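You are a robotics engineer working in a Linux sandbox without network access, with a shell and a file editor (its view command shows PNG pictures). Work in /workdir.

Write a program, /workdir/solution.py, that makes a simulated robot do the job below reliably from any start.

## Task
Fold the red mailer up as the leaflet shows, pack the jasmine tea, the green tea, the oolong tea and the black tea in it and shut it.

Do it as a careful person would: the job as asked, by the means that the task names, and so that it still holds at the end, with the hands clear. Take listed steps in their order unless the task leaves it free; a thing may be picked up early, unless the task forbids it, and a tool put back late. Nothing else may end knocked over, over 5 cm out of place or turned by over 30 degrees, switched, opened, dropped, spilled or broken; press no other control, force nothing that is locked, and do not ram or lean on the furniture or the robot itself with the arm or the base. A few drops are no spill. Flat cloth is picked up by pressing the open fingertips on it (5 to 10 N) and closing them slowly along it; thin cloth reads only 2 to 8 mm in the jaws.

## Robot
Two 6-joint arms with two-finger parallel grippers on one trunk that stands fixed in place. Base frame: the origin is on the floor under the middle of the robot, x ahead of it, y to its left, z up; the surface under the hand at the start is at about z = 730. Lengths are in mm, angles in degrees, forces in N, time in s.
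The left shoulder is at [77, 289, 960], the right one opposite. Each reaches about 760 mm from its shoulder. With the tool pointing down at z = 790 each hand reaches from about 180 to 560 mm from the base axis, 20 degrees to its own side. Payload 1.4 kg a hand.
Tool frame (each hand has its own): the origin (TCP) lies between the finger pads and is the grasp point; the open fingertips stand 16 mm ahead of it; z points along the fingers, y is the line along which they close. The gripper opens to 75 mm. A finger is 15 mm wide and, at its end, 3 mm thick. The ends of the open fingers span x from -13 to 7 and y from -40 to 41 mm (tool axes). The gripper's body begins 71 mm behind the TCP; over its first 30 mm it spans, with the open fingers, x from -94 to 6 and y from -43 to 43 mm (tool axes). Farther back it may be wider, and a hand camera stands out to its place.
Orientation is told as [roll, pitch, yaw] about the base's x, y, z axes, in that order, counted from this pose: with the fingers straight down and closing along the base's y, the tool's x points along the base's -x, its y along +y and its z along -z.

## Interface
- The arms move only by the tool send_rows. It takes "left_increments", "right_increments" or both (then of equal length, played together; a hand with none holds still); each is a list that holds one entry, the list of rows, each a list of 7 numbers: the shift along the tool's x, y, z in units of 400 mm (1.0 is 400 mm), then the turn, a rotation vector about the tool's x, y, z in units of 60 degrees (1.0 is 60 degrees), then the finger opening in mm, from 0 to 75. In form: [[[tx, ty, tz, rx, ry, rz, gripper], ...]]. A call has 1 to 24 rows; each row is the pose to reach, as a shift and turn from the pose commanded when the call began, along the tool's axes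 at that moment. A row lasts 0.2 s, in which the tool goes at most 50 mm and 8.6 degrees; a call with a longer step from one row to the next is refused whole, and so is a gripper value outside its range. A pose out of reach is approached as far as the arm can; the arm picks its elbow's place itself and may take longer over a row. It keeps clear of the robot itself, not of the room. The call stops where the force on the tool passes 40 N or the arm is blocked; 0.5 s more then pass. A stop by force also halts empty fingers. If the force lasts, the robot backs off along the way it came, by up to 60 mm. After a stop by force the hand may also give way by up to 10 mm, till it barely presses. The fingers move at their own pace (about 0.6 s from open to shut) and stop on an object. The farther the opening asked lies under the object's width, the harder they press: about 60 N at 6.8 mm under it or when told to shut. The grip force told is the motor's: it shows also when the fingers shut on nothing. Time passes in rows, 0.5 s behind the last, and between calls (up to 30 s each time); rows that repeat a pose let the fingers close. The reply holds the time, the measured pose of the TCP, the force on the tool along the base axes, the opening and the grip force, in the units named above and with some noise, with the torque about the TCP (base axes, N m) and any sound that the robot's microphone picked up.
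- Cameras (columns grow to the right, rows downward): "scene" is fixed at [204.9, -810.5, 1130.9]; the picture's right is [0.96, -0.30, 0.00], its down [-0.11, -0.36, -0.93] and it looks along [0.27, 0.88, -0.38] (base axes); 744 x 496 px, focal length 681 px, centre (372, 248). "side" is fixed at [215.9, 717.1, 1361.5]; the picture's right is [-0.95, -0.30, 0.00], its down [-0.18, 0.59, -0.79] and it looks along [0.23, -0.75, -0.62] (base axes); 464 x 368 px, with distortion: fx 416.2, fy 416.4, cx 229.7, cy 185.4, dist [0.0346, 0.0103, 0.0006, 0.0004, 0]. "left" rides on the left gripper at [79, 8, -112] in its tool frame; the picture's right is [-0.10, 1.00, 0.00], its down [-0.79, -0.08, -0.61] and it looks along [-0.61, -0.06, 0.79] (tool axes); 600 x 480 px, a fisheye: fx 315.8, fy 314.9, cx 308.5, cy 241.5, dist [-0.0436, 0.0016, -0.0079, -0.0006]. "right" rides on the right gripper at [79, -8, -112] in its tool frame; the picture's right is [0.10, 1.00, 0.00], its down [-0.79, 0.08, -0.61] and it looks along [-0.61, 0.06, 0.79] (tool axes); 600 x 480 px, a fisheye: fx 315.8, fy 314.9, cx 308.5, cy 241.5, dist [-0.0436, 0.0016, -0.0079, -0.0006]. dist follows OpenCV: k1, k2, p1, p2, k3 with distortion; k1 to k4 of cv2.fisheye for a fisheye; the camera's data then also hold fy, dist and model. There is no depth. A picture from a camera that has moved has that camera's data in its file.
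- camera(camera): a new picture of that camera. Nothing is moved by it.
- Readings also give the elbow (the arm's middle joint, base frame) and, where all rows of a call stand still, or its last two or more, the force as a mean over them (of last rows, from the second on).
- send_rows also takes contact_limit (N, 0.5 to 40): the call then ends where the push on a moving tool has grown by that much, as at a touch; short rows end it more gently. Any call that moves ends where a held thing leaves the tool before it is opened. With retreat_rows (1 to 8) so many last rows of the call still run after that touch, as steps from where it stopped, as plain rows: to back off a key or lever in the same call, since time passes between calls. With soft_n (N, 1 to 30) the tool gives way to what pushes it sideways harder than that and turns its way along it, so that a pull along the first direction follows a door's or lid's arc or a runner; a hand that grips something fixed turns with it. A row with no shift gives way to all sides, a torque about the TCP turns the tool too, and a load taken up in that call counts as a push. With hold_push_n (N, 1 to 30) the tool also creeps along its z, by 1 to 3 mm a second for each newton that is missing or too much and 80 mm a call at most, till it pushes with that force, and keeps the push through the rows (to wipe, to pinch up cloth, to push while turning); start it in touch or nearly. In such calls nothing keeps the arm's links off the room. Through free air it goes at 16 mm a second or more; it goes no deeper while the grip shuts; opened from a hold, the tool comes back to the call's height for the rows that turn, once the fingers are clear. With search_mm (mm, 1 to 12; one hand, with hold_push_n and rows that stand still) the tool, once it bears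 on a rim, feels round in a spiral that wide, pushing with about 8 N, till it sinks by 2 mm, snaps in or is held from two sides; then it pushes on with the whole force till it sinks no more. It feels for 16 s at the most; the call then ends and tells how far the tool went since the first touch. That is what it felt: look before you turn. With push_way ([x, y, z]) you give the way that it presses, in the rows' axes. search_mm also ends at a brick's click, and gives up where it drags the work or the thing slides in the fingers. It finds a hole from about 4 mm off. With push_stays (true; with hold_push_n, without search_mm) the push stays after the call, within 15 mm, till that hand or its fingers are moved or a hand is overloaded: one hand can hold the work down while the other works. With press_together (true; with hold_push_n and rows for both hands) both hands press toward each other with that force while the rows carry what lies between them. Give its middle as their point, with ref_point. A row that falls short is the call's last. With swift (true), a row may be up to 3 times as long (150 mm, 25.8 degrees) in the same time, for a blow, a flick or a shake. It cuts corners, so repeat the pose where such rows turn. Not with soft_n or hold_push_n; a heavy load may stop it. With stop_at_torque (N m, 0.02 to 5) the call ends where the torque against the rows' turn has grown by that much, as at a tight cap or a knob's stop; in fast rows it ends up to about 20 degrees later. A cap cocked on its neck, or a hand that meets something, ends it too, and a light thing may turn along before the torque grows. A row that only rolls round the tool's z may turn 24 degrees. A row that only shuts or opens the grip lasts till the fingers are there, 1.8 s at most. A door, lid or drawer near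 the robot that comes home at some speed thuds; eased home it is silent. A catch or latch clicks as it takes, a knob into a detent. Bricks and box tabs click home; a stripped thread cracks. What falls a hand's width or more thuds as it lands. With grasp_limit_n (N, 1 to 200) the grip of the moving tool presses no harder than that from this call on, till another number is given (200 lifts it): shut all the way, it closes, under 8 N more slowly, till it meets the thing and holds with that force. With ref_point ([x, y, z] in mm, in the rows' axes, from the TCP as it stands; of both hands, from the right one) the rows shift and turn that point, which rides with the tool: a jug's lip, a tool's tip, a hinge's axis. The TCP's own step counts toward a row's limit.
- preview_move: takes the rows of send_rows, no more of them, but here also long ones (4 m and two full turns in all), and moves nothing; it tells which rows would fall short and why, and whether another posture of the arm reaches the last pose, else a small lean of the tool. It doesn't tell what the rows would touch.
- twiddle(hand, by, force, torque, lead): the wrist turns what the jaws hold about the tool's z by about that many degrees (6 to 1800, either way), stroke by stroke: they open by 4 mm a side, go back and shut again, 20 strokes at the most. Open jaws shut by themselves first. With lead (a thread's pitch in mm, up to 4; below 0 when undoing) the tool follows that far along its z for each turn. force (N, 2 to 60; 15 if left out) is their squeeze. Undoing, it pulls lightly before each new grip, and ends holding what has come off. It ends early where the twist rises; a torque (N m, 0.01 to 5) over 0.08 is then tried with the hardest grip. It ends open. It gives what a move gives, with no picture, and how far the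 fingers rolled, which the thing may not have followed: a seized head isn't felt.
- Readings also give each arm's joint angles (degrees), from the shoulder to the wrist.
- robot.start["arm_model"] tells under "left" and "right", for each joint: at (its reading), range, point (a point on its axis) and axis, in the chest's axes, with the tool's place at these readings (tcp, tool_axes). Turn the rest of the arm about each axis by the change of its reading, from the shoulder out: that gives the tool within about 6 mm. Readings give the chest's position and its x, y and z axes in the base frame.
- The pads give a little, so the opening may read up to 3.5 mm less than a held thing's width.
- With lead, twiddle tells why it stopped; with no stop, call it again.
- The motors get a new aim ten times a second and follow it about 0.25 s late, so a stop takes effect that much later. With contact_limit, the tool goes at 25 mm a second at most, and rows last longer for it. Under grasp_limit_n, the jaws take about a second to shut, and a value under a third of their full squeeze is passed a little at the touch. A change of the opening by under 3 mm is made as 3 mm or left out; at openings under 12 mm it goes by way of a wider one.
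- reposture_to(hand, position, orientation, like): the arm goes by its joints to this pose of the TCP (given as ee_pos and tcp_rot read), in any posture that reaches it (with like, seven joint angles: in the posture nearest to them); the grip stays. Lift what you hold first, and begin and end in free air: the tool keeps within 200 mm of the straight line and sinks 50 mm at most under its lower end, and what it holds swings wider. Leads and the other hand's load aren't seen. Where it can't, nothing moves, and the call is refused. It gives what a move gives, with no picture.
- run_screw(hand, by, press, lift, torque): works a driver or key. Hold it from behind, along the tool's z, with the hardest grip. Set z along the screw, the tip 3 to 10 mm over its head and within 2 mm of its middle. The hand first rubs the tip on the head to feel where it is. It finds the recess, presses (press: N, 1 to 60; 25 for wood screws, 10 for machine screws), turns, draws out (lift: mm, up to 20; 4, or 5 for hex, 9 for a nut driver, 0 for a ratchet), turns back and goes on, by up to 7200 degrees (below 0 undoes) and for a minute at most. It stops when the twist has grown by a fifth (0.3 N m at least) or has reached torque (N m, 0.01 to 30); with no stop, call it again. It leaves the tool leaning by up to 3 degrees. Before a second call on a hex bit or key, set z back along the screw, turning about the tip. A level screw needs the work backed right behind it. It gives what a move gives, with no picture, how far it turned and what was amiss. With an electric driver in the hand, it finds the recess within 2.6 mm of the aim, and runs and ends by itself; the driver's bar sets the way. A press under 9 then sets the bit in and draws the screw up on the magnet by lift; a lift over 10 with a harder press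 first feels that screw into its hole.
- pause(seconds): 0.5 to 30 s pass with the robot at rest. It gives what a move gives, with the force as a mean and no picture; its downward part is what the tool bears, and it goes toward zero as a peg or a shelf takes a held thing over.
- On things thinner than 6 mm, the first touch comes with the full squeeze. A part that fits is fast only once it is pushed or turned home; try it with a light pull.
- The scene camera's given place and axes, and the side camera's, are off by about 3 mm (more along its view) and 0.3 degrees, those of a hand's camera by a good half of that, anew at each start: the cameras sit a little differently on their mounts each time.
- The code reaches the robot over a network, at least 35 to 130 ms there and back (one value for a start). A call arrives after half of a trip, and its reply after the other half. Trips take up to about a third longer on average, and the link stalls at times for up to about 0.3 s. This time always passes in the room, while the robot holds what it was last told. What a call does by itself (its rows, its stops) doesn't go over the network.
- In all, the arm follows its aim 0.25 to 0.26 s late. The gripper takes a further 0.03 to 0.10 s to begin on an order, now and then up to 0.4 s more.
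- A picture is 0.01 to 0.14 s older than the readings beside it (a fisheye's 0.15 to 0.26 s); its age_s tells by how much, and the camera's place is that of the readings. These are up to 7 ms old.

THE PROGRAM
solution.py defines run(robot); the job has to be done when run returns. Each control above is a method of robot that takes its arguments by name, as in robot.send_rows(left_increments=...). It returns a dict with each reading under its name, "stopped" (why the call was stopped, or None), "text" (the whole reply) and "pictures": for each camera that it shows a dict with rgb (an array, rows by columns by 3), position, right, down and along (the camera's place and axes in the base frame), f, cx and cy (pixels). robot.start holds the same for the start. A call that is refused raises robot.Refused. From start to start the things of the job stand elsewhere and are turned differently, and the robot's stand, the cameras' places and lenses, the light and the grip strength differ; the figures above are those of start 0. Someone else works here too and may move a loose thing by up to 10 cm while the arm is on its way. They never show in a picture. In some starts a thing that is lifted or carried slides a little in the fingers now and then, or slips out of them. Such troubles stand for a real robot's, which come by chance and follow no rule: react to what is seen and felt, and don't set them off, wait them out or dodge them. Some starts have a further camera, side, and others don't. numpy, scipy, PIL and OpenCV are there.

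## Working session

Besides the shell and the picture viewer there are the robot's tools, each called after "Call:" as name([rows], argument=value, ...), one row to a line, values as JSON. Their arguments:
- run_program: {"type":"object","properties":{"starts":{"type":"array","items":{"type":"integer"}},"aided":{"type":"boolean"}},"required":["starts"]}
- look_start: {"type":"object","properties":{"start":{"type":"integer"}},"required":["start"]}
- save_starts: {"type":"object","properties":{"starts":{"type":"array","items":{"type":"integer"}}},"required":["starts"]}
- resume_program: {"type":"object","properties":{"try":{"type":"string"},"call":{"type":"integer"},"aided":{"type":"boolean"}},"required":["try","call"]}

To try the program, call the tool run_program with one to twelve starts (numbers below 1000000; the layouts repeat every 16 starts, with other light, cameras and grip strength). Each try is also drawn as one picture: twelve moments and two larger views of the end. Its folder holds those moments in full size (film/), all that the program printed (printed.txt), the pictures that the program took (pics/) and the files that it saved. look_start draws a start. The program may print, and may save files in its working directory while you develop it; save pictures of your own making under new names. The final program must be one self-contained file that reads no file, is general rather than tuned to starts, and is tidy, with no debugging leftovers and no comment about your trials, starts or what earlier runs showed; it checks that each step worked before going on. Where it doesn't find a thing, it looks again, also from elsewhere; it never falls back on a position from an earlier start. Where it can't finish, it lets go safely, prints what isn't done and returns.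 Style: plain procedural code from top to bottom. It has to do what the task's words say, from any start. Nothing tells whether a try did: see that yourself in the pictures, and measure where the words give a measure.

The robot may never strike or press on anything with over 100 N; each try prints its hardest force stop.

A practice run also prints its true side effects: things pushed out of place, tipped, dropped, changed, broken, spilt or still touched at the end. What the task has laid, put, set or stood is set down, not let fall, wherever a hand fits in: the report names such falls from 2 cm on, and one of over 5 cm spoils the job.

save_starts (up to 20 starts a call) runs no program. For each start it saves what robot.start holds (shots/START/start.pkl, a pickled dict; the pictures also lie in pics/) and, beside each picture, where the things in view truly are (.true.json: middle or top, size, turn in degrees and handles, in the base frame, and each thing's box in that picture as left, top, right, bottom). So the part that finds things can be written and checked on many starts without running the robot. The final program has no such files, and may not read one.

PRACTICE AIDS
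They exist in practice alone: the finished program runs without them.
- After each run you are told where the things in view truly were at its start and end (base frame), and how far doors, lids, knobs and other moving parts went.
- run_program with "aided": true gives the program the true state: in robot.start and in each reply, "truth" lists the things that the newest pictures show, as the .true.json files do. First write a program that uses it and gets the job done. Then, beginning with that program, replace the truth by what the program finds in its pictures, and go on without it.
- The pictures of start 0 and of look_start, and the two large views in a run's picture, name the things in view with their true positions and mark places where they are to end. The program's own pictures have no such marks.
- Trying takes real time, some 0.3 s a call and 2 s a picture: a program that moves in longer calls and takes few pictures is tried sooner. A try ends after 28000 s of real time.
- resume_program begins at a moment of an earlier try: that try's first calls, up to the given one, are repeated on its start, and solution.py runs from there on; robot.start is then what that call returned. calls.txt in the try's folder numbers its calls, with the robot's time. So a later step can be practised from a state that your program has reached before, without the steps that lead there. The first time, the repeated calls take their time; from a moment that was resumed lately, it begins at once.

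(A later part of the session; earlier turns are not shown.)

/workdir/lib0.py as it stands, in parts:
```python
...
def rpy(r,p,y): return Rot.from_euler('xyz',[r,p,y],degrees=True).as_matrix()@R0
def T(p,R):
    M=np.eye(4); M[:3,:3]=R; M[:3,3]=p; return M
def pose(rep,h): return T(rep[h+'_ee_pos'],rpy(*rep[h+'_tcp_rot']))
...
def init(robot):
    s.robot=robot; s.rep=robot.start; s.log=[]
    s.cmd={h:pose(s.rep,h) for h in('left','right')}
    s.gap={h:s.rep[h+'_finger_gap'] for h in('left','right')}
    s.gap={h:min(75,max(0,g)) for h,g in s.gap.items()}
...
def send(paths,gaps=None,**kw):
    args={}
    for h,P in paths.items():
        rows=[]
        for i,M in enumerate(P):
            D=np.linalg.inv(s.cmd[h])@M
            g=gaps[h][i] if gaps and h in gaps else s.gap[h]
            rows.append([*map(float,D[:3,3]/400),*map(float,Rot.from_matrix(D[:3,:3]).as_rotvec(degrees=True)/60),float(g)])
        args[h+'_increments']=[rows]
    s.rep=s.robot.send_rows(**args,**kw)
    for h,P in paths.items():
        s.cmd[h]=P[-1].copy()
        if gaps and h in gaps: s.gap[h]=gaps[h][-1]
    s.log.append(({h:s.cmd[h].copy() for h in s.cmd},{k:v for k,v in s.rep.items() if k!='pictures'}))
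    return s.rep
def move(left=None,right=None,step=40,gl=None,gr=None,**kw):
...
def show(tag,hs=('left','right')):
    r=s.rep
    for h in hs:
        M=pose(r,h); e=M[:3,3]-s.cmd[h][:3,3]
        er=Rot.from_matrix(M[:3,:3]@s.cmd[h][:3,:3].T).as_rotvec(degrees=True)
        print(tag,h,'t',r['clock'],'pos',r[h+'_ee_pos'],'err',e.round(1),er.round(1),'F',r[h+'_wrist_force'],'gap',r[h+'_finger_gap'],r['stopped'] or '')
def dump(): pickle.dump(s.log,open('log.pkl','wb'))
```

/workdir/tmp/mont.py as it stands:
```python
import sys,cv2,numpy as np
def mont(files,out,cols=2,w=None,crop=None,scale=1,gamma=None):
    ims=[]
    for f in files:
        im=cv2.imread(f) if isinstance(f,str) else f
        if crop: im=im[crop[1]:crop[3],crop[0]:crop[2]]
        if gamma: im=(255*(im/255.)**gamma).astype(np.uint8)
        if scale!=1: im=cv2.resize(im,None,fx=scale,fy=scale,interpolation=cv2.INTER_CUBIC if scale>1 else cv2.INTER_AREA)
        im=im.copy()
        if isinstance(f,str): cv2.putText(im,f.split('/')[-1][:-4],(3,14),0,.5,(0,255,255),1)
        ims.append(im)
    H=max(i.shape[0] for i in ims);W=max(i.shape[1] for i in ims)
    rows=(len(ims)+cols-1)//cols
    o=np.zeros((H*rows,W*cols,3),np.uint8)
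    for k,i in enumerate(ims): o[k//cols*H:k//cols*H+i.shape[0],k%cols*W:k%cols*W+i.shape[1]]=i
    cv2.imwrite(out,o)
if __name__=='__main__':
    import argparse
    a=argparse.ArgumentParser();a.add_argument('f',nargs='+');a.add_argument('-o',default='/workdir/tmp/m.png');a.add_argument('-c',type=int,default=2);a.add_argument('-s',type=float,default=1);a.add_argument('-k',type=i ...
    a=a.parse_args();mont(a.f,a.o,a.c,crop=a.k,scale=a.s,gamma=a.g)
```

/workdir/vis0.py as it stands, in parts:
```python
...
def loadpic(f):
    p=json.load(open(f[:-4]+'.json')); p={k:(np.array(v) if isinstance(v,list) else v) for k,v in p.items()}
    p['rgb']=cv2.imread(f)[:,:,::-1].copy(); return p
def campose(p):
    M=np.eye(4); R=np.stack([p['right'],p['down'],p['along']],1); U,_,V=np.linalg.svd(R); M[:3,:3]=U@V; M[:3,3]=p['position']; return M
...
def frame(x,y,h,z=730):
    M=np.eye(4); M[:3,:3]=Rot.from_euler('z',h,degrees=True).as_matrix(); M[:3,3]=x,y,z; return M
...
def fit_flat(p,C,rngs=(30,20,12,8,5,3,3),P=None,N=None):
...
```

View /workdir/tmp/m.png

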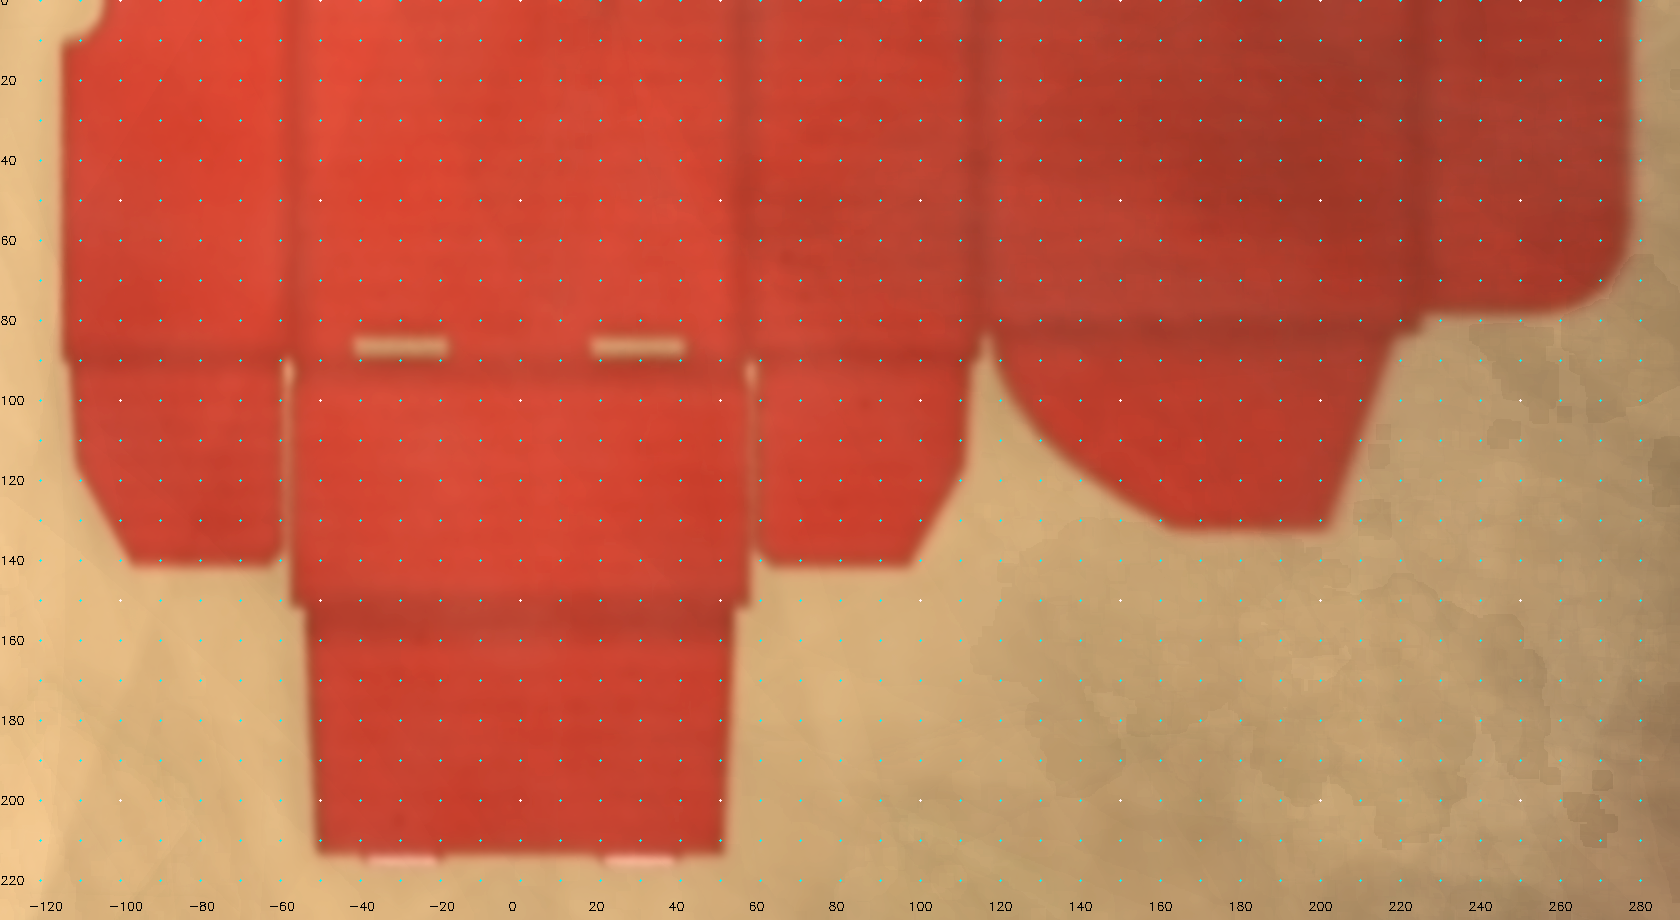

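```bash
cd /workdir
python3 - <<'E'
import re
s=open('vis0.py').read()
s=re.sub(r'HALF=.*','HALF=[(-114.5,11),(-114.5,89),None,(-112.5,91),(-111,116),(-97,141.3),(-62,141.3),None,(-57,143),(-57,151),None,(-53.5,154),(-50.7,213.3),(-41,213.3),None,(-19,213.3),(19,213.3),None,(41,213.3),(50.7,213.3),(53.5,154),None,(57,151),(57,143),None,(62,141.3),(97,141.3),(111,116),(112,100),None,(122,97),(125,103),(135,114),(148,123.5),(163,132.5),(202.5,132.5),(218.5,84),None,(227,78.5),(258,78.5),(265,77),(272,72.5),(276,66),(277.5,58),(277.5,0)]',s)
open('vis0.py','w').write(s)
E
cat > kin0.py <<'E'
import numpy as np
from scipy.spatial.transform import Rotation as Rot
J6=[0,1,3,4,5,6]
def rotm(a,t):
    K=np.array([[0,-a[2],a[1]],[a[2],0,-a[0]],[-a[1],a[0],0]]); return np.eye(3)+np.sin(t)*K+(1-np.cos(t))*K@K
def rotvec(R):
    v=np.array([R[2,1]-R[1,2],R[0,2]-R[2,0],R[1,0]-R[0,1]])/2; s=np.linalg.norm(v); c=(np.trace(R)-1)/2
    if s<1e-9: return v
    return v/s*np.arctan2(s,c)
def arm(start,h):
    m=start['arm_model'][h]; c=np.array([0,0,960.])
    ax=np.array(m['axis'])[J6]; ax/=np.linalg.norm(ax,axis=1)[:,None]
    U,_,V=np.linalg.svd(np.array(m['tool_axes']).T); M=np.eye(4); M[:3,:3]=U@V; M[:3,3]=m['tcp']+c
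    return dict(at=np.radians(m['at'])[J6],rng=np.radians(m['range'])[J6],pt=np.array(m['point'])[J6]+c,ax=ax,M=M)
def fk(a,q,jac=False):
    R=np.eye(3); t=np.zeros(3); A=[];P=[]
    for i in range(6):
        A.append(R@a['ax'][i]); P.append(R@a['pt'][i]+t)
        r=rotm(a['ax'][i],q[i]-a['at'][i]); t=t+R@(a['pt'][i]-r@a['pt'][i]); R=R@r
    M=np.eye(4); M[:3,:3]=R@a['M'][:3,:3]; M[:3,3]=R@a['M'][:3,3]+t
    if not jac: return M
    A=np.array(A);P=np.array(P)
    return M,np.vstack([np.cross(A,M[:3,3]-P).T,A.T]),P
def ik(a,M,q,lim=False):
    q=np.array(q,float); W=np.array([1,1,1,200,200,200.])
    for it in range(40):
        F,J,_=fk(a,q,True); e=np.r_[M[:3,3]-F[:3,3],rotvec(M[:3,:3]@F[:3,:3].T)]*W
        if np.abs(e).max()<.01: break
        J=J*W[:,None]; d=np.linalg.solve(J.T@J+np.eye(6)*4,J.T@e); q+=d*min(1,.4/np.abs(d).max())
        if lim: q=np.clip(q,a['rng'][:,0],a['rng'][:,1])
    return q,np.abs(e).max()
def joints(rep,h): return np.radians(rep[h+'_joint angles'])[J6]
E
cat > solution.py <<'E'
import sys,os; sys.path.insert(0,'/workdir')
from lib0 import *
def run(robot):
    init(robot)
    rg=np.random.default_rng(0)
    r=robot.reposture_to(hand='left',position=[300,380,930],orientation=[0,0,0]); print(r['text']); s.cmd['left']=T([300,380,930],rpy(0,0,0))
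    r=robot.reposture_to(hand='right',position=[380,-60,880],orientation=[0,0,0]); print(r['text']); s.cmd['right']=T([380,-60,880],rpy(0,0,0))
    p=np.array([380,-60,880.]);a=np.zeros(3)
    for k in range(36):
        if k%3==0:
            p=np.array([380,-40,850.])+rg.uniform(-1,1,3)*[50,60,30]; a=rg.uniform(-1,1,3)*[25,15,40]
        else:
            p=p+rg.uniform(-1,1,3)*12; a=a+rg.uniform(-1,1,3)*3
        move(right=T(p,rpy(*a)));show(k,['right'])
        if 'short' in s.rep['text']: print(s.rep['text']);break
        r=robot.pause(seconds=0.5); s.log.append((s.log[-1][0],{k:v for k,v in r.items() if k!='pictures'}))
        robot.camera(camera='right')
    dump()
E
```

```text
(no output)
```

Call:
run_program(starts=[0])

```text
start 0: the program ran to its end; ended at 8 s after 9 calls; force stops 0; side effects: none; picture: runs/004_start0/film.png
truly, at the start (base frame, mm): red mailer middle [413.0, -2.0, 731.0], turned -88.0 degrees; jasmine tea middle [325.0, 313.0, 740.0], turned -120.0 degrees; red mailer inside top [417.0, -2.0, 732.0], turned -88.0 degrees; green tea middle [300.0, -216.0, 740.0], turned 145.0 degrees; oolong tea middle [523.0, 220.0, 740.0], turned 164.0 degrees; black tea middle [454.0, -304.0, 740.0], turned 18.0 degrees; red mailer right inner wall middle [420.0, -187.0, 731.0], turned to 0.0 degrees (shut 90.0, open 0.0); red mailer right front ear middle [333.0, -119.0, 731.0], turned to -0.0 degrees (shut 90.0, open 0.0); red mailer right wall top middle [419.0, -155.0, 731.0], turned to 0.0 degrees (shut 90.0, open 0.0); red mailer right outer wall middle [418.0, -123.0, 731.0], turned to -0.0 degrees (shut 90.0, open 0.0); red mailer left front ear middle [325.0, 109.0, 731.0], turned to -0.0 degrees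 (shut 90.0, open 0.0); red mailer left outer wall middle [408.0, 119.0, 731.0], turned to -0.0 degrees (shut 90.0, open 0.0); red mailer front wall middle [328.0, -5.0, 731.0], turned to 0.0 degrees (shut 90.0, open 0.0); red mailer left wall top middle [407.0, 151.0, 731.0], turned to 0.0 degrees (shut 90.0, open 0.0); red mailer left inner wall middle [406.0, 183.0, 731.0], turned to 0.0 degrees (shut 90.0, open 0.0); red mailer right back ear middle [501.0, -113.0, 731.0], turned to 0.0 degrees (shut 90.0, open 0.0)
truly, at the end (base frame, mm): red mailer middle [413.0, -2.0, 731.0], turned -88.0 degrees; jasmine tea middle [325.0, 313.0, 740.0], turned -120.0 degrees; red mailer inside top [417.0, -2.0, 732.0], turned -88.0 degrees; green tea middle [300.0, -216.0, 740.0], turned 145.0 degrees; oolong tea middle [523.0, 220.0, 740.0], turned 164.0 degrees; black tea middle [454.0, -304.0, 740.0], turned 18.0 degrees; red mailer right outer wall middle [418.0, -123.0, 731.0], turned to -0.0 degrees (shut 90.0, open 0.0); red mailer right front ear middle [333.0, -119.0, 731.0], turned to -0.0 degrees (shut 90.0, open 0.0); red mailer right wall top middle [419.0, -155.0, 731.0], turned to 0.0 degrees (shut 90.0, open 0.0); red mailer front wall middle [328.0, -5.0, 731.0], turned to 0.0 degrees (shut 90.0, open 0.0); red mailer right back ear middle [501.0, -113.0, 731.0], turned to 0.0 degrees (shut 90.0, open 0.0); red mailer back wall middle [499.0, 1.0, 731.0], turned to -0.0 degrees (shut 90.0, open 0.0); red mailer right inner wall middle [420.0, -187.0, 731.0], turned to 0.0 degrees (shut 90.0, open 0.0); red mailer right lid wing middle [588.0, -99.0, 731.0], turned to 0.0 degrees (shut 90.0, open 0.0); red mailer left outer wall middle [408.0, 119.0,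 731.0], turned to -0.0 degrees (shut 90.0, open 0.0); red mailer lid middle [582.0, 4.0, 731.0], turned to -0.0 degrees (shut 90.0, open 0.0)
truly, parts that move: red mailer right inner wall turns from 90 (shut) to 0 (open) degrees: 0 at the start, 0 to 0 on the way, 0 at the end; red mailer right front ear turns from 90 (shut) to 0 (open) degrees: -0 at the start, -0 to -0 on the way, -0 at the end; red mailer right wall top turns from 90 (shut) to 0 (open) degrees: 0 at the start, 0 to 0 on the way, 0 at the end; red mailer right outer wall turns from 90 (shut) to 0 (open) degrees: -0 at the start, -0 to -0 on the way, -0 at the end; red mailer left front ear turns from 90 (shut) to 0 (open) degrees: -0 at the start, -0 to -0 on the way, -0 at the end; red mailer left outer wall turns from 90 (shut) to 0 (open) degrees: -0 at the start, -0 to -0 on the way, -0 at the end; red mailer front wall turns from 90 (shut) to 0 (open) degrees: 0 at the start, 0 to 0 on the way, 0 at the end; red mailer left wall top turns from 90 (shut) to 0 (open) degrees: 0 at the start, 0 to 0 on the way, 0 at the end
0, 0.9, 0.6]
left_ft_torque: [0.01, 0.09, 0.04]
left_finger_gap: 75.0
left_gripper_force: 0.0
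left_joint angles: [-15.4, 7.3, 0.0, 108.7, 65.9, 90.2, -12.7]
left_elbow: [111.0, 314.0, 1222.0]
right_ee_pos: [346.6, -188.0, 939.3]
right_tcp_rot: [0.9, 0.0, 0.5]
right_wrist_force: [-0.3, -0.7, 0.2]
right_ft_torque: [0.02, 0.02, -0.02]
right_finger_gap: 75.0
right_gripper_force: 0.0
right_joint angles: [18.3, 17.1, 0.0, 94.1, 68.5, 89.1, 17.9]
right_elbow: [153.0, -269.0, 1212.0]
chest position: [0.3, -0.3, 960.0]
chest axes: [[1.0, 0.0001, 0.0], [-0.0001, 1.0, 0.0], [0.0, 0.0, 1.0]]
clock: 2.3
left_ee_pos: [300.0, 379.6, 928.9]
left_tcp_rot: [-0.1, 1.1, 0.6]
left_wrist_force: [5.5, 1.2, 1.7]
left_ft_torque: [0.01, 0.07, 0.04]
left_finger_gap: 75.0
left_gripper_force: 0.1
left_joint angles: [-15.6, 7.3, 0.0, 108.8, 65.1, 90.2, -15.0]
left_elbow: [111.0, 314.0, 1222.0]
right_ee_pos: [371.3, -61.5, 878.3]
right_tcp_rot: [0.1, 1.3, 2.6]
right_wrist_force: [-6.8, -4.2, -1.8]
right_ft_torque: [0.0, -0.01, 0.06]
right_finger_gap: 75.0
right_gripper_force: 0.0
right_joint angles: [33.8, 38.8, 0.0, 76.0, 66.2, 89.3, 31.2]
right_elbow: [213.9, -196.9, 1166.1]
chest position: [0.3, -0.2, 960.0]
chest axes: [[1.0, 0.0001, 0.0], [-0.0001, 1.0, -0.0001], [0.0, 0.0001, 1.0]]
0 right t 4.1 pos [391.0, -64.4, 823.6] err [-2.7  3.2  1.1] [ 2.6 -0.1 -2.3] F [-7.6, -7.9, -1.1] gap 75.0 
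1 right t 6.0 pos [404.2, -56.8, 827.8] err [7.9 5.3 4.3] [ 1.2 -2.8  1.3] F [-7.6, -6.3, 0.1] gap 75.0 
2 right t 7.9 pos [402.0, -63.4, 831.9] err [-2.8  9.9  2.9] [ 2.6 -1.8  0.1] F [-10.2, -8.8, 0.1] gap 75.0 
clock: 7.9
left_ee_pos: [299.7, 379.5, 928.7]
left_tcp_rot: [-0.1, 1.2, 0.5]
left_wrist_force: [3.7, 0.9, 0.8]
left_ft_torque: [-0.02, 0.08, 0.03]
left_finger_gap: 75.0
left_gripper_force: 0.2
left_joint angles: [-15.6, 7.2, 0.0, 108.8, 65.1, 90.2, -15.1]
left_elbow: [111.0, 314.0, 1222.0]
right_ee_pos: [402.0, -63.4, 831.9]
right_tcp_rot: [-22.1, 10.6, 30.7]
right_wrist_force: [-10.2, -8.8, 0.1]
right_ft_torque: [0.11, -0.08, -0.04]
right_finger_gap: 75.0
right_gripper_force: 0.0
right_joint angles: [41.3, 66.4, 0.0, 41.5, 86.6, 109.7, 11.1]
right_elbow: [257.0, -127.3, 1064.9]
right hand out of reach, approached as far as the arm can: row 1 (row 1: joint 4 at its end (1 is at the shoulder); short by 6.0 mm and 1.0 degrees)
right joints allow a turn about the tool's z of: [110.0, -130.0]
chest position: [0.3, -0.3, 960.0]
chest axes: [[1.0, 0.0, 0.0], [0.0, 1.0, 0.0], [0.0, 0.0, 1.0]]
```

```bash
cd /workdir; cat > solution.py <<'E'
import sys,os; sys.path.insert(0,'/workdir')
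from lib0 import *
from kin0 import *
def run(robot):
    init(robot); A=arm(robot.start,'right'); q0=joints(robot.start,'right')
    rg=np.random.default_rng(0)
    r=robot.reposture_to(hand='left',position=[300,380,930],orientation=[0,0,0]); s.cmd['left']=T([300,380,930],rpy(0,0,0))
    r=robot.reposture_to(hand='right',position=[380,-60,880],orientation=[0,0,0]); s.cmd['right']=T([380,-60,880],rpy(0,0,0))
    p=np.array([380,-60,880.]);a=np.zeros(3)
    for k in range(45):
        while True:
            if k%3==0:
                p2=np.array([380,-40,840.])+rg.uniform(-1,1,3)*[50,60,30]; a2=rg.uniform(-1,1,3)*[25,20,40]
            else:
                p2=p+rg.uniform(-1,1,3)*12; a2=a+rg.uniform(-1,1,3)*3
            q,e=ik(A,T(p2,rpy(*a2)),q0)
            if e<.1 and (np.minimum(q-A['rng'][:,0],A['rng'][:,1]-q)>.12).all() and p2[2]>800: p,a=p2,a2;break
        move(right=T(p,rpy(*a)))
        if 'short' in s.rep['text']: print(s.rep['text']);break
        r=robot.pause(seconds=0.5); s.log.append((s.log[-1][0],{k:v for k,v in r.items() if k!='pictures'}))
        robot.camera(camera='right')
    dump()
E
```

```text
(no output)
```

Call:
run_program(starts=[0])

```text
start 0: the program ran to its end; ended at 100 s after 137 calls; force stops 0; side effects: none; picture: runs/005_start0/film.png
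truly, at the start (base frame, mm): red mailer middle [413.0, -2.0, 731.0], turned -88.0 degrees; jasmine tea middle [325.0, 313.0, 740.0], turned -120.0 degrees; red mailer inside top [417.0, -2.0, 732.0], turned -88.0 degrees; green tea middle [300.0, -216.0, 740.0], turned 145.0 degrees; oolong tea middle [523.0, 220.0, 740.0], turned 164.0 degrees; black tea middle [454.0, -304.0, 740.0], turned 18.0 degrees; red mailer right inner wall middle [420.0, -187.0, 731.0], turned to 0.0 degrees (shut 90.0, open 0.0); red mailer right front ear middle [333.0, -119.0, 731.0], turned to -0.0 degrees (shut 90.0, open 0.0); red mailer right wall top middle [419.0, -155.0, 731.0], turned to 0.0 degrees (shut 90.0, open 0.0); red mailer right outer wall middle [418.0, -123.0, 731.0], turned to -0.0 degrees (shut 90.0, open 0.0); red mailer left front ear middle [325.0, 109.0, 731.0], turned to -0.0 degrees (shut 90.0, open 0.0); red mailer left outer wall middle [408.0, 119.0, 731.0], turned to -0.0 degrees (shut 90.0, open 0.0); red mailer front wall middle [328.0, -5.0, 731.0], turned to 0.0 degrees (shut 90.0, open 0.0); red mailer left wall top middle [407.0, 151.0, 731.0], turned to 0.0 degrees (shut 90.0, open 0.0); red mailer left inner wall middle [406.0, 183.0, 731.0], turned to 0.0 degrees (shut 90.0, open 0.0); red mailer right back ear middle [501.0, -113.0, 731.0], turned to 0.0 degrees (shut 90.0, open 0.0)
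truly, at the end (base frame, mm): red mailer middle [413.0, -2.0, 731.0], turned -88.0 degrees; jasmine tea middle [325.0, 313.0, 740.0], turned -120.0 degrees; red mailer inside top [417.0, -2.0, 732.0], turned -88.0 degrees; green tea middle [300.0, -216.0, 740.0], turned 145.0 degrees; oolong tea middle [523.0, 220.0, 740.0], turned 164.0 degrees; black tea middle [454.0, -304.0, 740.0], turned 18.0 degrees; red mailer front wall middle [328.0, -5.0, 731.0], turned to 0.0 degrees (shut 90.0, open 0.0); red mailer right outer wall middle [418.0, -123.0, 731.0], turned to -0.0 degrees (shut 90.0, open 0.0); red mailer right front ear middle [333.0, -119.0, 731.0], turned to -0.0 degrees (shut 90.0, open 0.0); red mailer back wall middle [499.0, 1.0, 731.0], turned to -0.0 degrees (shut 90.0, open 0.0); red mailer right wall top middle [419.0, -155.0, 731.0], turned to 0.0 degrees (shut 90.0, open 0.0); red mailer right back ear middle [501.0, -113.0, 731.0], turned to 0.0 degrees (shut 90.0, open 0.0); red mailer left front ear middle [325.0, 109.0, 731.0], turned to -0.0 degrees (shut 90.0, open 0.0); red mailer left outer wall middle [408.0, 119.0, 731.0], turned to -0.0 degrees (shut 90.0, open 0.0); red mailer right inner wall middle [420.0, -187.0, 731.0], turned to 0.0 degrees (shut 90.0, open 0.0); red mailer left back ear middle [493.0, 115.0, 731.0], turned to 0.0 degrees (shut 90.0, open 0.0)
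truly, parts that move: red mailer right inner wall turns from 90 (shut) to 0 (open) degrees: 0 at the start, 0 to 0 on the way, 0 at the end; red mailer right front ear turns from 90 (shut) to 0 (open) degrees: -0 at the start, -0 to -0 on the way, -0 at the end; red mailer right wall top turns from 90 (shut) to 0 (open) degrees: 0 at the start, 0 to 0 on the way, 0 at the end; red mailer right outer wall turns from 90 (shut) to 0 (open) degrees: -0 at the start, -0 to -0 on the way, -0 at the end; red mailer left front ear turns from 90 (shut) to 0 (open) degrees: -0 at the start, -0 to -0 on the way, -0 at the end; red mailer left outer wall turns from 90 (shut) to 0 (open) degrees: -0 at the start, -0 to -0 on the way, -0 at the end; red mailer front wall turns from 90 (shut) to 0 (open) degrees: 0 at the start, 0 to 0 on the way, 0 at the end; red mailer left wall top turns from 90 (shut) to 0 (open) degrees: 0 at the start, 0 to 0 on the way, 0 at the end
```

```bash
cd /workdir; cat > tmp/e.py <<'E'
import sys,glob; sys.path.insert(0,'/workdir')
from vis0 import *
from kin0 import *
from lib0 import *
np.set_printoptions(precision=1,suppress=True,linewidth=200)
d=sorted(glob.glob('runs/*_start0'))[-1]
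log=pickle.load(open(d+'/log.pkl','rb')); st=pickle.load(open('shots/0/start.pkl','rb')); A=arm(st,'right')
pics=sorted(glob.glob(d+'/pics/*_right.png'))[1:]
B=frame(413,-2,2.3); X=np.linalg.inv(pose(st,'right'))@campose(st['pictures']['right'])
qp=None;rows=[]
for k,f in enumerate(pics):
    c,r0=log[2*k]; _,r=log[2*k+1]; q=joints(r,'right'); qc,_=ik(A,c['right'],q); M=pose(r,'right'); qm,_=ik(A,M,q)
    p=loadpic(f); C,res,n=fit_flat(p,np.linalg.inv(B)@campose(p)); Mt=B@C@np.linalg.inv(X); qt,_=ik(A,Mt,q)
    F,J,_=fk(A,q,True); tau=J.T@np.r_[np.array(r['right_wrist_force'])/1000,r['right_ft_torque']]
    if qp is not None: print(k,'dq',np.degrees(qc-qp),'lag',np.degrees(qc-qm),'true',np.degrees(qt-qm),'tip',Mt[:3,3]-M[:3,3],round(res,2),n)
    rows.append(np.r_[qc,qm,qt,tau,q,joints(r0,'right')]); qp=qc
rows=np.array(rows); np.save('tmp/rows.npy',rows)
np.set_printoptions(precision=2)
print('fk err',np.degrees(rows[:,6:12]-rows[:,24:30]).std(0),np.degrees(rows[:,6:12]-rows[:,24:30]).mean(0))
print('creep',np.degrees(rows[:,30:36]-rows[:,24:30]).std(0))
for j in range(6):
    lag=rows[:,j]-rows[:,6+j]; k=np.polyfit(lag,rows[:,18+j],1); print(j,k,np.std(rows[:,18+j]-np.polyval(k,lag)))
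E
python3 tmp/e.py
```

```text
1 dq [-2.5  2.2 -5.   6.5 -2.  -2.9] lag [-0.3  0.2 -0.6  0.5 -1.1 -0.7] true [ 0.4  1.4 -1.6  1.8  2.5  0.2] tip [ 1.8 -3.1 -7.5] 0.15 227
2 dq [ 0.   2.4 -1.5  2.  -0.3 -1.5] lag [-0.3  1.2 -1.3  0.8 -1.1 -0.9] true [ 0.4  1.5 -2.1  2.2  2.5  0.2] tip [ 2.1 -2.7 -6.7] 0.15 229
3 dq [ -0.8   8.3 -23.9  26.9  -3.7 -54.6] lag [-0.1  1.  -0.6  0.4 -0.9 -0.6] true [ 0.5  1.5 -2.2  1.8  2.5  0.5] tip [ 1.5 -2.  -3.9] 0.14 230
4 dq [-1.1  0.8  1.1 -2.1 -1.3  0.2] lag [-0.3  1.4  0.5 -0.7 -0.9 -0.5] true [ 0.5  1.4 -2.2  2.1  2.4  0.5] tip [ 0.7 -2.2 -3.5] 0.12 232
5 dq [ 1.2  0.1 -2.8  2.2  0.7  2.4] lag [ 0.6  0.8 -0.4  0.5 -0.3  0.8] true [ 0.2  1.5 -2.2  1.9  2.4  0.3] tip [ 2.6 -4.  -4.2] 0.13 237
6 dq [  2.6 -14.9  30.8 -33.   10.6   1.4] lag [ 0.5 -1.3  0.5 -0.9  0.5  0.6] true [ 0.   1.6 -1.8  2.   2.1 -0.1] tip [ 2.5 -5.3 -5.8] 0.17 218
7 dq [ 2.  -0.5 -1.3  3.3  2.   4.7] lag [ 0.4 -1.6 -0.6  0.9  0.9  1. ] true [ 0.1  1.6 -1.7  1.9  2.3  0.1] tip [ 2.7 -5.3 -6. ] 0.16 213
8 dq [-1.2 -3.4  6.1 -5.3 -0.6  1.5] lag [-0.4 -1.6  1.  -1.2  0.3  1. ] true [ 0.4  1.5 -1.6  1.8  2.3  0. ] tip [ 1.3 -3.5 -5.8] 0.15 227
9 dq [ 4.2  6.1 -6.6  9.  12.6 -5.6] lag [ 0.5  1.3 -0.9  0.7  0.7 -0.9] true [-0.   1.5 -1.8  1.8  2.2  0.1] tip [ 3.6 -5.5 -3.2] 0.14 235
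10 dq [ 2.8  1.7 -2.   1.9  2.   0.2] lag [ 0.3  1.3 -1.1  0.7  0.8 -0.6] true [-0.1  1.5 -1.7  1.7  2.3  0.1] tip [ 4.  -5.9 -3.3] 0.17 206
11 dq [ 1.6  1.8 -3.1  2.1  0.  -1.3] lag [ 0.3  1.5 -1.4  1.   0.6 -1. ] true [-0.1  1.5 -1.7  1.7  2.3  0. ] tip [ 4.1 -6.3 -3.2] 0.16 197
12 dq [ -3.6  20.1 -45.2  32.9  -1.   -7.1] lag [-0.3  1.9 -1.9  1.4 -0.2 -0.7] true [ 0.4  2.  -2.9  2.2  2.4  0.4] tip [ 2.  -2.9 -2.5] 0.16 226
13 dq [ 0.1 -3.6  5.1 -4.3 -2.1 -1.3] lag [-0.2 -1.6  0.3 -0.7 -0.7 -1. ] true [ 0.4  2.1 -2.8  2.4  2.5  0.4] tip [ 1.1 -3.9 -3.9] 0.13 202
14 dq [ -0.2  11.1 -17.7   9.4  -2.6  -2.9] lag [-0.4  1.1 -1.4  1.1 -0.6 -0.8] true [ 0.6  2.6 -4.4  3.   2.8  0.7] tip [ 0.9 -2.3 -2.9] 0.17 207
15 dq [  6.4 -35.2  60.3 -40.9  -2.1  55.5] lag [ 0.3 -1.6  0.8 -0.8  0.2  0.6] true [-0.   1.8 -1.8  2.1  2.7 -0.1] tip [ 4.1 -6.4 -7.7] 0.14 223
16 dq [ 0.4  3.2 -3.7  0.4 -0.4 -2.2] lag [ 0.6  1.1 -1.  -0.3 -0.  -1. ] true [-0.   1.6 -1.8  2.1  2.8  0.1] tip [ 4.7 -6.5 -6.7] 0.13 231
17 dq [ 1.8  0.5 -2.   4.1  1.3  4.6] lag [ 0.3  1.4 -1.5  1.2  0.6  0.7] true [-0.   1.6 -1.7  2.   2.7 -0.1] tip [ 4.7 -6.3 -7. ] 0.13 219
18 dq [-5.3 -4.5  2.8  6.  12.5 -7.7] lag [-0.2 -1.6  0.7  0.6  0.8 -0.8] true [ 0.4  1.6 -1.5  1.5  2.4  0.2] tip [ 2.2 -3.7 -5.1] 0.16 280
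19 dq [-1.4  2.5 -1.8  0.4  0.1 -1.6] lag [-0.4  0.8 -1.1  0.8  0.6 -0.7] true [ 0.4  1.5 -1.6  1.6  2.4  0.3] tip [ 2.4 -3.3 -3.9] 0.17 270
20 dq [-0.9  3.2 -3.8  2.  -1.4 -1.5] lag [-0.3  1.5 -1.7  1.3 -0.6 -0.7] true [ 0.5  1.5 -1.8  1.8  2.7  0.3] tip [ 2.6 -3.7 -3.3] 0.18 261
21 dq [-10.5  19.3 -26.4  17.3 -19.   -1.4] lag [-0.1  1.6 -1.8  1.2 -1.1 -0.7] true [ 0.5  1.8 -2.8  2.1  2.5  0.6] tip [ 2.3 -2.  -4.1] 0.15 236
22 dq [ 1.1 -0.1  2.7 -4.2 -0.7 -0.5] lag [ 0.6  1.4  0.6 -0.9 -0.9 -0.8] true [ 0.2  1.7 -2.8  2.4  2.6  0.6] tip [ 2.8 -5.  -4.1] 0.15 234
23 dq [ 0.5 -3.6  8.7 -6.5  0.5 -0.5] lag [ 0.4 -1.7  0.3 -0.5 -0.5 -0.7] true [ 0.1  1.9 -2.6  2.3  2.5  0.5] tip [ 2.9 -5.2 -5.6] 0.15 224
24 dq [ 21.8  -1.4  -9.4   3.4  26.1 -32.8] lag [ 0.2 -1.8 -1.  -0.4  0.8 -0.9] true [-0.   2.  -2.   1.9  2.4  0.1] tip [ 3.7 -6.6 -4.8] 0.21 249
25 dq [-1.7 -0.3  1.1 -2.8 -2.4 -0. ] lag [-0.4 -2.2  0.3 -0.8 -0.6 -0.6] true [ 0.4  1.9 -1.9  1.9  2.7  0.2] tip [ 1.8 -5.1 -4.9] 0.22 240
26 dq [ -1.2   5.2 -10.5   6.5  -3.7  -2.7] lag [-0.4  0.9 -0.   0.5 -0.6 -0.7] true [ 0.6  2.  -2.6  2.3  2.9  0.5] tip [ 1.3 -3.5 -4.2] 0.19 233
27 dq [-21.   -7.8  26.4 -13.3 -17.8  35.1] lag [-0.3 -1.8  0.6 -0.6 -0.9  0.8] true [ 0.5  1.8 -2.4  2.3  2.5  0.3] tip [ 1.  -3.1 -5.1] 0.15 225
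28 dq [ 1.7 -1.3  1.5 -2.1  1.2  1.6] lag [ 0.5 -1.7  0.6 -0.7  0.3  0.7] true [ 0.1  1.8 -2.4  2.3  2.4  0.2] tip [ 2.4 -5.2 -5.4] 0.15 220
29 dq [-0.4 -3.5  2.6 -1.   1.9 -2.2] lag [ 0.1 -1.5  1.  -0.9  0.7 -0.6] true [ 0.2  1.7 -2.3  2.2  2.4  0.5] tip [ 2.2 -4.2 -5. ] 0.16 227
30 dq [ 12.7 -17.4  32.  -29.4  12.6  -6.7] lag [ 0.4 -1.4  0.5 -0.8  1.1 -0.6] true [-0.1  1.8 -1.8  1.9  2.2 -0.1] tip [ 4.4 -6.1 -5.5] 0.15 277
31 dq [-2.2  0.4 -3.2  3.4 -2.8  0.6] lag [-0.4 -1.1 -1.1  1.1 -0.7  0.1] true [ 0.3  1.6 -1.6  1.7  2.5 -0.1] tip [ 3.  -4.8 -5.4] 0.15 281
32 dq [-0.5 -4.3  4.  -0.3 -0.1  1.4] lag [-0.4 -1.1  0.9  0.5 -0.6  0.9] true [ 0.3  1.7 -1.5  1.5  2.5 -0.1] tip [ 3.2 -4.2 -5.6] 0.17 291
33 dq [ -0.2  27.  -49.3  42.4   1.1 -34.1] lag [ 0.   1.3 -1.2  0.9  0.7 -0.7] true [ 0.2  1.5 -1.9  1.6  2.3  0.4] tip [ 3.1 -3.9 -2.4] 0.15 214
34 dq [ 0.5 -1.7  4.7 -3.4 -1.8 -2.4] lag [ 0.4 -0.3  0.5 -0.8 -0.7 -0.8] true [-0.   1.7 -2.1  1.9  2.5  0.4] tip [ 3.7 -6.  -2.8] 0.12 192
35 dq [ 1.7  1.8 -4.4  4.5 -0.2  1.1] lag [ 0.3  1.4 -1.1  0.8 -0.6  0.2] true [ 0.   1.7 -2.2  1.8  2.6  0.3] tip [ 4.6 -5.4 -2.6] 0.14 206
36 dq [ -1.1  -6.2  21.4 -33.2  -7.1  39.9] lag [-0.2 -1.9  0.9 -1.  -0.6  0.8] true [ 0.3  1.8 -2.1  2.3  2.6 -0.1] tip [ 2.1 -4.9 -7.3] 0.17 186
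37 dq [-0.6  3.8 -6.5  4.2 -0.9  2.2] lag [-0.6  1.7 -1.2  1.2 -1.   0.7] true [ 0.3  1.7 -2.3  2.4  2.7 -0.1] tip [ 2.6 -4.1 -6.3] 0.16 196
38 dq [ 0.1  2.4 -6.1  5.3 -0.3  1.9] lag [-0.5  1.5 -1.3  1.  -0.8  1. ] true [ 0.4  1.8 -2.5  2.4  2.7 -0. ] tip [ 2.3 -3.9 -6.6] 0.17 194
39 dq [ -9.4   0.9 -11.3  20.8 -15.1 -48.1] lag [-0.2  2.  -2.   1.4 -1.  -1. ] true [ 0.5  1.5 -2.1  1.9  2.4  0.5] tip [ 0.8 -2.3 -4.3] 0.15 239
40 dq [-0.8  1.6 -4.7  2.9 -1.2 -2.6] lag [-0.5  1.6 -1.1  0.9 -1.  -0.8] true [ 0.5  1.5 -2.3  2.1  2.3  0.4] tip [ 0.2 -1.9 -3.9] 0.15 258
41 dq [-0.4 -0.9  1.5 -0.6  2.6 -0. ] lag [-0.4  0.6  0.2  0.2  0.8 -0.5] true [ 0.5  1.5 -2.1  2.   2.2  0.5] tip [-0.4 -1.8 -4.2] 0.14 256
42 dq [ 6.8  5.2  5.6 -3.1 -0.1  2.5] lag [ 0.2  1.4  0.3 -0.4  0.5  0.7] true [ 0.1  1.7 -2.6  2.3  2.5  0.2] tip [ 3.1 -5.2 -3.7] 0.16 245
43 dq [-0.6  4.7 -5.9  2.5 -1.  -2.7] lag [-0.1  1.7 -1.6  1.1 -0.5 -0.6] true [ 0.3  1.9 -3.1  2.4  2.6  0.4] tip [ 2.7 -3.2 -4.1] 0.16 247
44 dq [ 1.  -2.4  1.  -1.2  0.9  1.7] lag [ 0.5 -0.7 -0.4 -0.2  0.3  1. ] true [ 0.   1.9 -2.8  2.2  2.5  0.3] tip [ 3.4 -5.3 -5. ] 0.16 245
fk err [0.03 0.05 0.08 0.06 0.05 0.04] [-0.01 -0.02  0.03 -0.02  0.   -0.01]
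creep [0.06 0.2  0.25 1.19 0.41 0.61]
0 [-44.05   0.14] 0.4624324737773246
1 [16.29  0.28] 0.6868698668461113
2 [-111.35   -0.35] 0.7875755825506343
3 [82.61  0.  ] 0.8980828453524243
4 [-0.36 -0.01] 0.16968158941572478
5 [-2.64  0.01] 0.1709387632223138
```

```bash
cd /workdir
cat > lib1.py <<'E'
import numpy as np, pickle, time, cv2
from scipy.spatial.transform import Rotation as Rot
from kin0 import *
from vis0 import *
np.set_printoptions(precision=1,suppress=True,linewidth=200)
R0=np.diag([-1.,1,-1]); HANDS=('left','right'); inv=np.linalg.inv
def rpy(r,p,y): return Rot.from_euler('xyz',[r,p,y],degrees=True).as_matrix()@R0
def T(p,R=np.eye(3)):
    M=np.eye(4); M[:3,:3]=R; M[:3,3]=p; return M
def pose(rep,h): return T(rep[h+'_ee_pos'],rpy(*rep[h+'_tcp_rot']))
def angles(M): return Rot.from_matrix(M[:3,:3]@R0).as_euler('xyz',degrees=True)
def interp(A,B,t):
    r=Rot.from_matrix(A[:3,:3].T@B[:3,:3]).as_rotvec()
    return T(A[:3,3]+(B[:3,3]-A[:3,3])*t,A[:3,:3]@Rot.from_rotvec(r*t).as_matrix())
def dist(A,B): return np.linalg.norm(A[:3,3]-B[:3,3]),np.degrees(Rot.from_matrix(A[:3,:3].T@B[:3,:3]).magnitude())
LAG=np.radians([.35,1.35,.9,.8,.75,.75]); KP=np.array([80,80,80,10,10,10.]); PLAY=np.radians([.22,0,0,0,.1,.2])
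class S: pass
s=S()
def init(robot):
    s.robot=robot; s.rep=robot.start; s.log=[]; s.a={}; s.obs=[]; s.truth={}; s.n=0
    for h in HANDS:
        a=s.a[h]=arm(robot.start,h); a.update(cmd=pose(s.rep,h),gap=75,off=np.zeros(6),dir=np.zeros(6),F=np.zeros(3),play=np.zeros(6))
        a['q']=joints(s.rep,h); a['X']=inv(pose(s.rep,h))@campose(robot.start['pictures'][h])
    note(s.rep)
    for h in HANDS: s.a[h]['aim']=tool(h)
def save(name):
    pickle.dump({k:v for k,v in s.__dict__.items() if k not in('robot','log','rep')},open(name+'.pkl','wb')); print('CHECKPOINT',name,'call',s.n)
def load(robot,f):
    s.__dict__.update(pickle.load(open(f,'rb'))); s.robot=robot; s.log=[]; s.rep=robot.start
def call(name,**kw):
    r=getattr(s.robot,name)(**kw); s.n+=1
    for t in r.get('truth') or []: s.truth[t['name']]=t
    if name!='camera': note(r)
    return r
def note(r):
    s.rep=r
    for h in HANDS:
        a=s.a[h]; q=ik(a,pose(r,h),joints(r,h))[0]; a['play']=np.clip(a['play']-(q-a['q']),-PLAY,PLAY); a['q']=q
    for l in r['text'].split('\n'):
        if not (l.startswith(('left_','right_','clock','chest')) or 'allow a turn' in l): print('  !',s.n,l)
def tool(h):
    a=s.a[h]; return fk(a,a['q']+a['off']+a['play'])
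def sync(h,M):
    call('reposture_to',hand=h,position=M[:3,3].tolist(),orientation=angles(M).tolist()); a=s.a[h]; a['cmd']=M.copy(); a['aim']=tool(h)
def send(cmds,gaps,**kw):
    n=len(next(iter(cmds.values()))); rows={h:[] for h in cmds}; last={h:s.a[h]['cmd'] for h in cmds}
    for i in range(n):
        m=max(int(np.ceil(max(dist(last[h],cmds[h][i])[0]/48,dist(last[h],cmds[h][i])[1]/8.3,1e-6))) for h in cmds)
        for h in cmds:
            rows[h]+=[(interp(last[h],cmds[h][i],(k+1)/m),gaps[h][i]) for k in range(m)]; last[h]=cmds[h][i]
    n=len(rows[h])
    for i in range(0,n,24):
        args={}
        for h in cmds:
            out=[]
            for M,g in rows[h][i:i+24]:
                D=inv(s.a[h]['cmd'])@M
                out.append([*(D[:3,3]/400).tolist(),*(Rot.from_matrix(D[:3,:3]).as_rotvec(degrees=True)/60).tolist(),float(g)])
            args[h+'_increments']=[out]
        r=call('send_rows',**args,**kw)
        for h in cmds: s.a[h]['cmd'],s.a[h]['gap']=rows[h][i:i+24][-1]
        if r['stopped'] or 'short by' in r['text']: raise RuntimeError('stopped')
def follow(paths,gaps={},forces={},hold=1,**kw):
    cmds={};G={}; n=max(len(p) for p in paths.values())
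    for h,P in paths.items():
        a=s.a[h]; P=list(P)+[P[-1]]*(n-len(P)+hold); q=a['q']+a['off']+a['play']; ref=q.copy(); cmds[h]=[]
        F=np.array(forces.get(h,a['F']),float)
        F=np.array([a['F']+(F-a['F'])*min(1,(i+1)/n) for i in range(len(P))]) if F.ndim==1 else np.array(list(F)+[F[-1]]*(len(P)-len(F)))
        g=gaps.get(h,a['gap']); G[h]=[g]*len(P) if np.isscalar(g) else list(g)+[g[-1]]*(len(P)-len(g))
        if np.any(a['F']): ref=ik(a,a['aim'],q)[0]
        for M,f in zip(P,F):
            q,e=ik(a,M,q)
            if e>.5: raise RuntimeError(f'{h} no IK {M[:3,3]}')
            d=q-ref; mv=np.abs(d)>np.radians(.12); a['dir']=np.where(mv,np.sign(d),a['dir']); ref=np.where(mv,q,ref)
            qc=q-a['off']+a['dir']*(LAG+PLAY)+fk(a,q,True)[1][:3].T@f/1000/KP
            m=np.degrees(np.minimum(qc-a['rng'][:,0],a['rng'][:,1]-qc))
            if m.min()<1.5: raise RuntimeError(f'{h} joint limit {np.degrees(qc)} at {M[:3,3]}')
            cmds[h].append(fk(a,qc))
        a['aim']=P[-1]; a['F']=F[-1]
    send(cmds,G,**kw)
def line(A,B,step=40,turn=7):
    d,r=dist(A,B); n=max(1,int(np.ceil(max(d/step,r/turn)))); return [interp(A,B,(i+1)/n) for i in range(n)]
def through(h,Ms,step=40,turn=7):
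    out=[];A=s.a[h]['aim']
    for M in Ms: out+=line(A,M,step,turn); A=M
    return out
def go(h,*Ms,step=40,turn=7,gap=None,F=None,hold=1,**kw):
    follow({h:through(h,Ms,step,turn)},{} if gap is None else {h:gap},{} if F is None else {h:F},hold,**kw)
def settle(h,tol=1.,n=4):
    a=s.a[h]
    for k in range(n):
        M=tool(h)
        if np.linalg.norm((M-a['aim'])[:3]@[0,0,16,1])<tol and dist(M,a['aim'])[1]<1: break
        q=a['q']+a['off']+a['play']; d=ik(a,a['aim'],q)[0]-q; qc=ik(a,a['cmd'],a['q'])[0]; lag=qc-a['q']
        mv=np.abs(d)>np.radians(.06); sg=np.sign(d)
        new=np.where(sg*lag>LAG*.5,lag+d,d+sg*(LAG*.8+PLAY))
        a['dir']=np.where(mv,sg,a['dir'])
        send({h:[fk(a,a['q']+np.where(mv,new,lag*.7))]*2},{h:[a['gap']]*2})
def pic(c): return call('camera',camera=c)['pictures'][c]
def calibrate():
    "joint offsets of both arms and the blank's place from all sightings"
    def res(x):
        B=frame(x[12],x[13],x[14]); r=[x[:12]/np.radians(2)]
        for c,q,C in s.obs:
            if c in HANDS:
                k=HANDS.index(c)*6; D=inv(fk(s.a[c],q+x[k:k+6]))@B@C@inv(s.a[c]['X']); w=(1,.006)
            else: D=inv(q)@B@C; w=(3,.005)
            r+=[D[:3,3]/w[0],rotvec(D[:3,:3])/w[1]]
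        return np.concatenate(r)
    from scipy.optimize import least_squares
    o=least_squares(res,np.r_[s.a['left']['off'],s.a['right']['off'],s.B[:2,3],np.degrees(np.arctan2(s.B[1,0],s.B[0,0]))]); x=o.x
    s.a['left']['off']=x[:6]; s.a['right']['off']=x[6:12]; s.B=frame(*x[12:])
    print('calib',np.degrees(x[:12]),x[12:],'rms',np.sqrt(np.mean(o.fun**2)).round(2))
def sight(c,p=None):
    p=p or pic(c); C0=campose(p) if c not in HANDS else tool(c)@s.a[c]['X']
    C,r,n=fit_flat(p,inv(s.B)@C0)
    if c in HANDS: print('sight',c,round(r,2),n,'tip diff',(C@inv(s.a[c]['X'])-inv(s.B)@tool(c))[:3]@[0,0,16,1])
    s.obs.append((c,s.a[c]['q']+s.a[c]['play'] if c in HANDS else C0,C))
def rz(a): return rotm([0,0,1],np.radians(a))
def rx(a): return rotm([1,0,0],np.radians(a))
def ry(a): return rotm([0,1,0],np.radians(a))
def at(p,R,tip=(2,0,16)):
    "tool pose with its point tip at p of the mailer frame"
    R=R@R0; return s.B@T(np.array(p,float)-R@np.array(tip,float),R)
def show(tag,h,tip=(2,0,16)):
    a=s.a[h]; M=inv(s.B)@tool(h); A=inv(s.B)@a['aim']; t=np.r_[tip,1]
    print(tag,h[0],'tip',M[:3]@t,'err',(M-A)[:3]@t,np.degrees(rotvec(M[:3,:3]@A[:3,:3].T)),'lag',np.degrees(ik(a,a['cmd'],a['q'])[0]-a['q']),'F',s.rep[h+'_wrist_force'],'g',s.rep[h+'_finger_gap'])
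def state(tag=''):
    m=s.truth.get('red mailer',{})
    print(tag,'TRUTH',m.get('centre'),m.get('yaw'),m.get('tilt'),{''.join(w[0] for w in n.split()[2:])+('k' if 'tuck' in n else ''):t['now'] for n,t in s.truth.items() if abs(t.get('now',0))>.5})
E
cat > solution.py <<'E'
import sys,os; sys.path.insert(0,'/workdir')
from lib1 import *
def run(robot):
    init(robot); s.B=frame(413,-2,2.3)
    for c in ('scene','side','left','right'): sight(c,robot.start['pictures'][c])
    calibrate()
    sync('left',T([340,170,860],rpy(0,0,-30))); sync('right',T([340,-170,860],rpy(0,0,30)))
    call('pause',seconds=.5)
    sight('left');sight('right');calibrate()
    go('left',at([0,50,50],rz(-70)),gap=0,hold=3); show('a','left'); settle('left'); show('a','left'); sight('left')
    go('right',at([-60,-120,60],rz(60)),hold=3); show('a','right'); settle('right'); show('a','right'); sight('right'); calibrate()
    go('left',at([0,50,8],rz(-70)),step=10,hold=2); show('b','left'); settle('left'); show('b','left'); sight('left')
    go('left',at([0,50,2],rz(-70)),step=3,F=[0,0,-10],hold=2); show('c','left'); sight('left')
    save('c1')
    for F in ([3,0,-15],[6,0,-15],[0,0,-15],[-6,0,-15],[0,3,-15],[0,6,-15],[0,-6,-15],[0,0,-25],[0,0,-10]):
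        go('left',s.a['left']['aim'],F=F,hold=3); show(F,'left'); print('   ',s.rep['left_ft_torque'],s.rep['left_joint angles'])
    sight('left'); pic('scene'); state()
E
```

```text
(no output)
```

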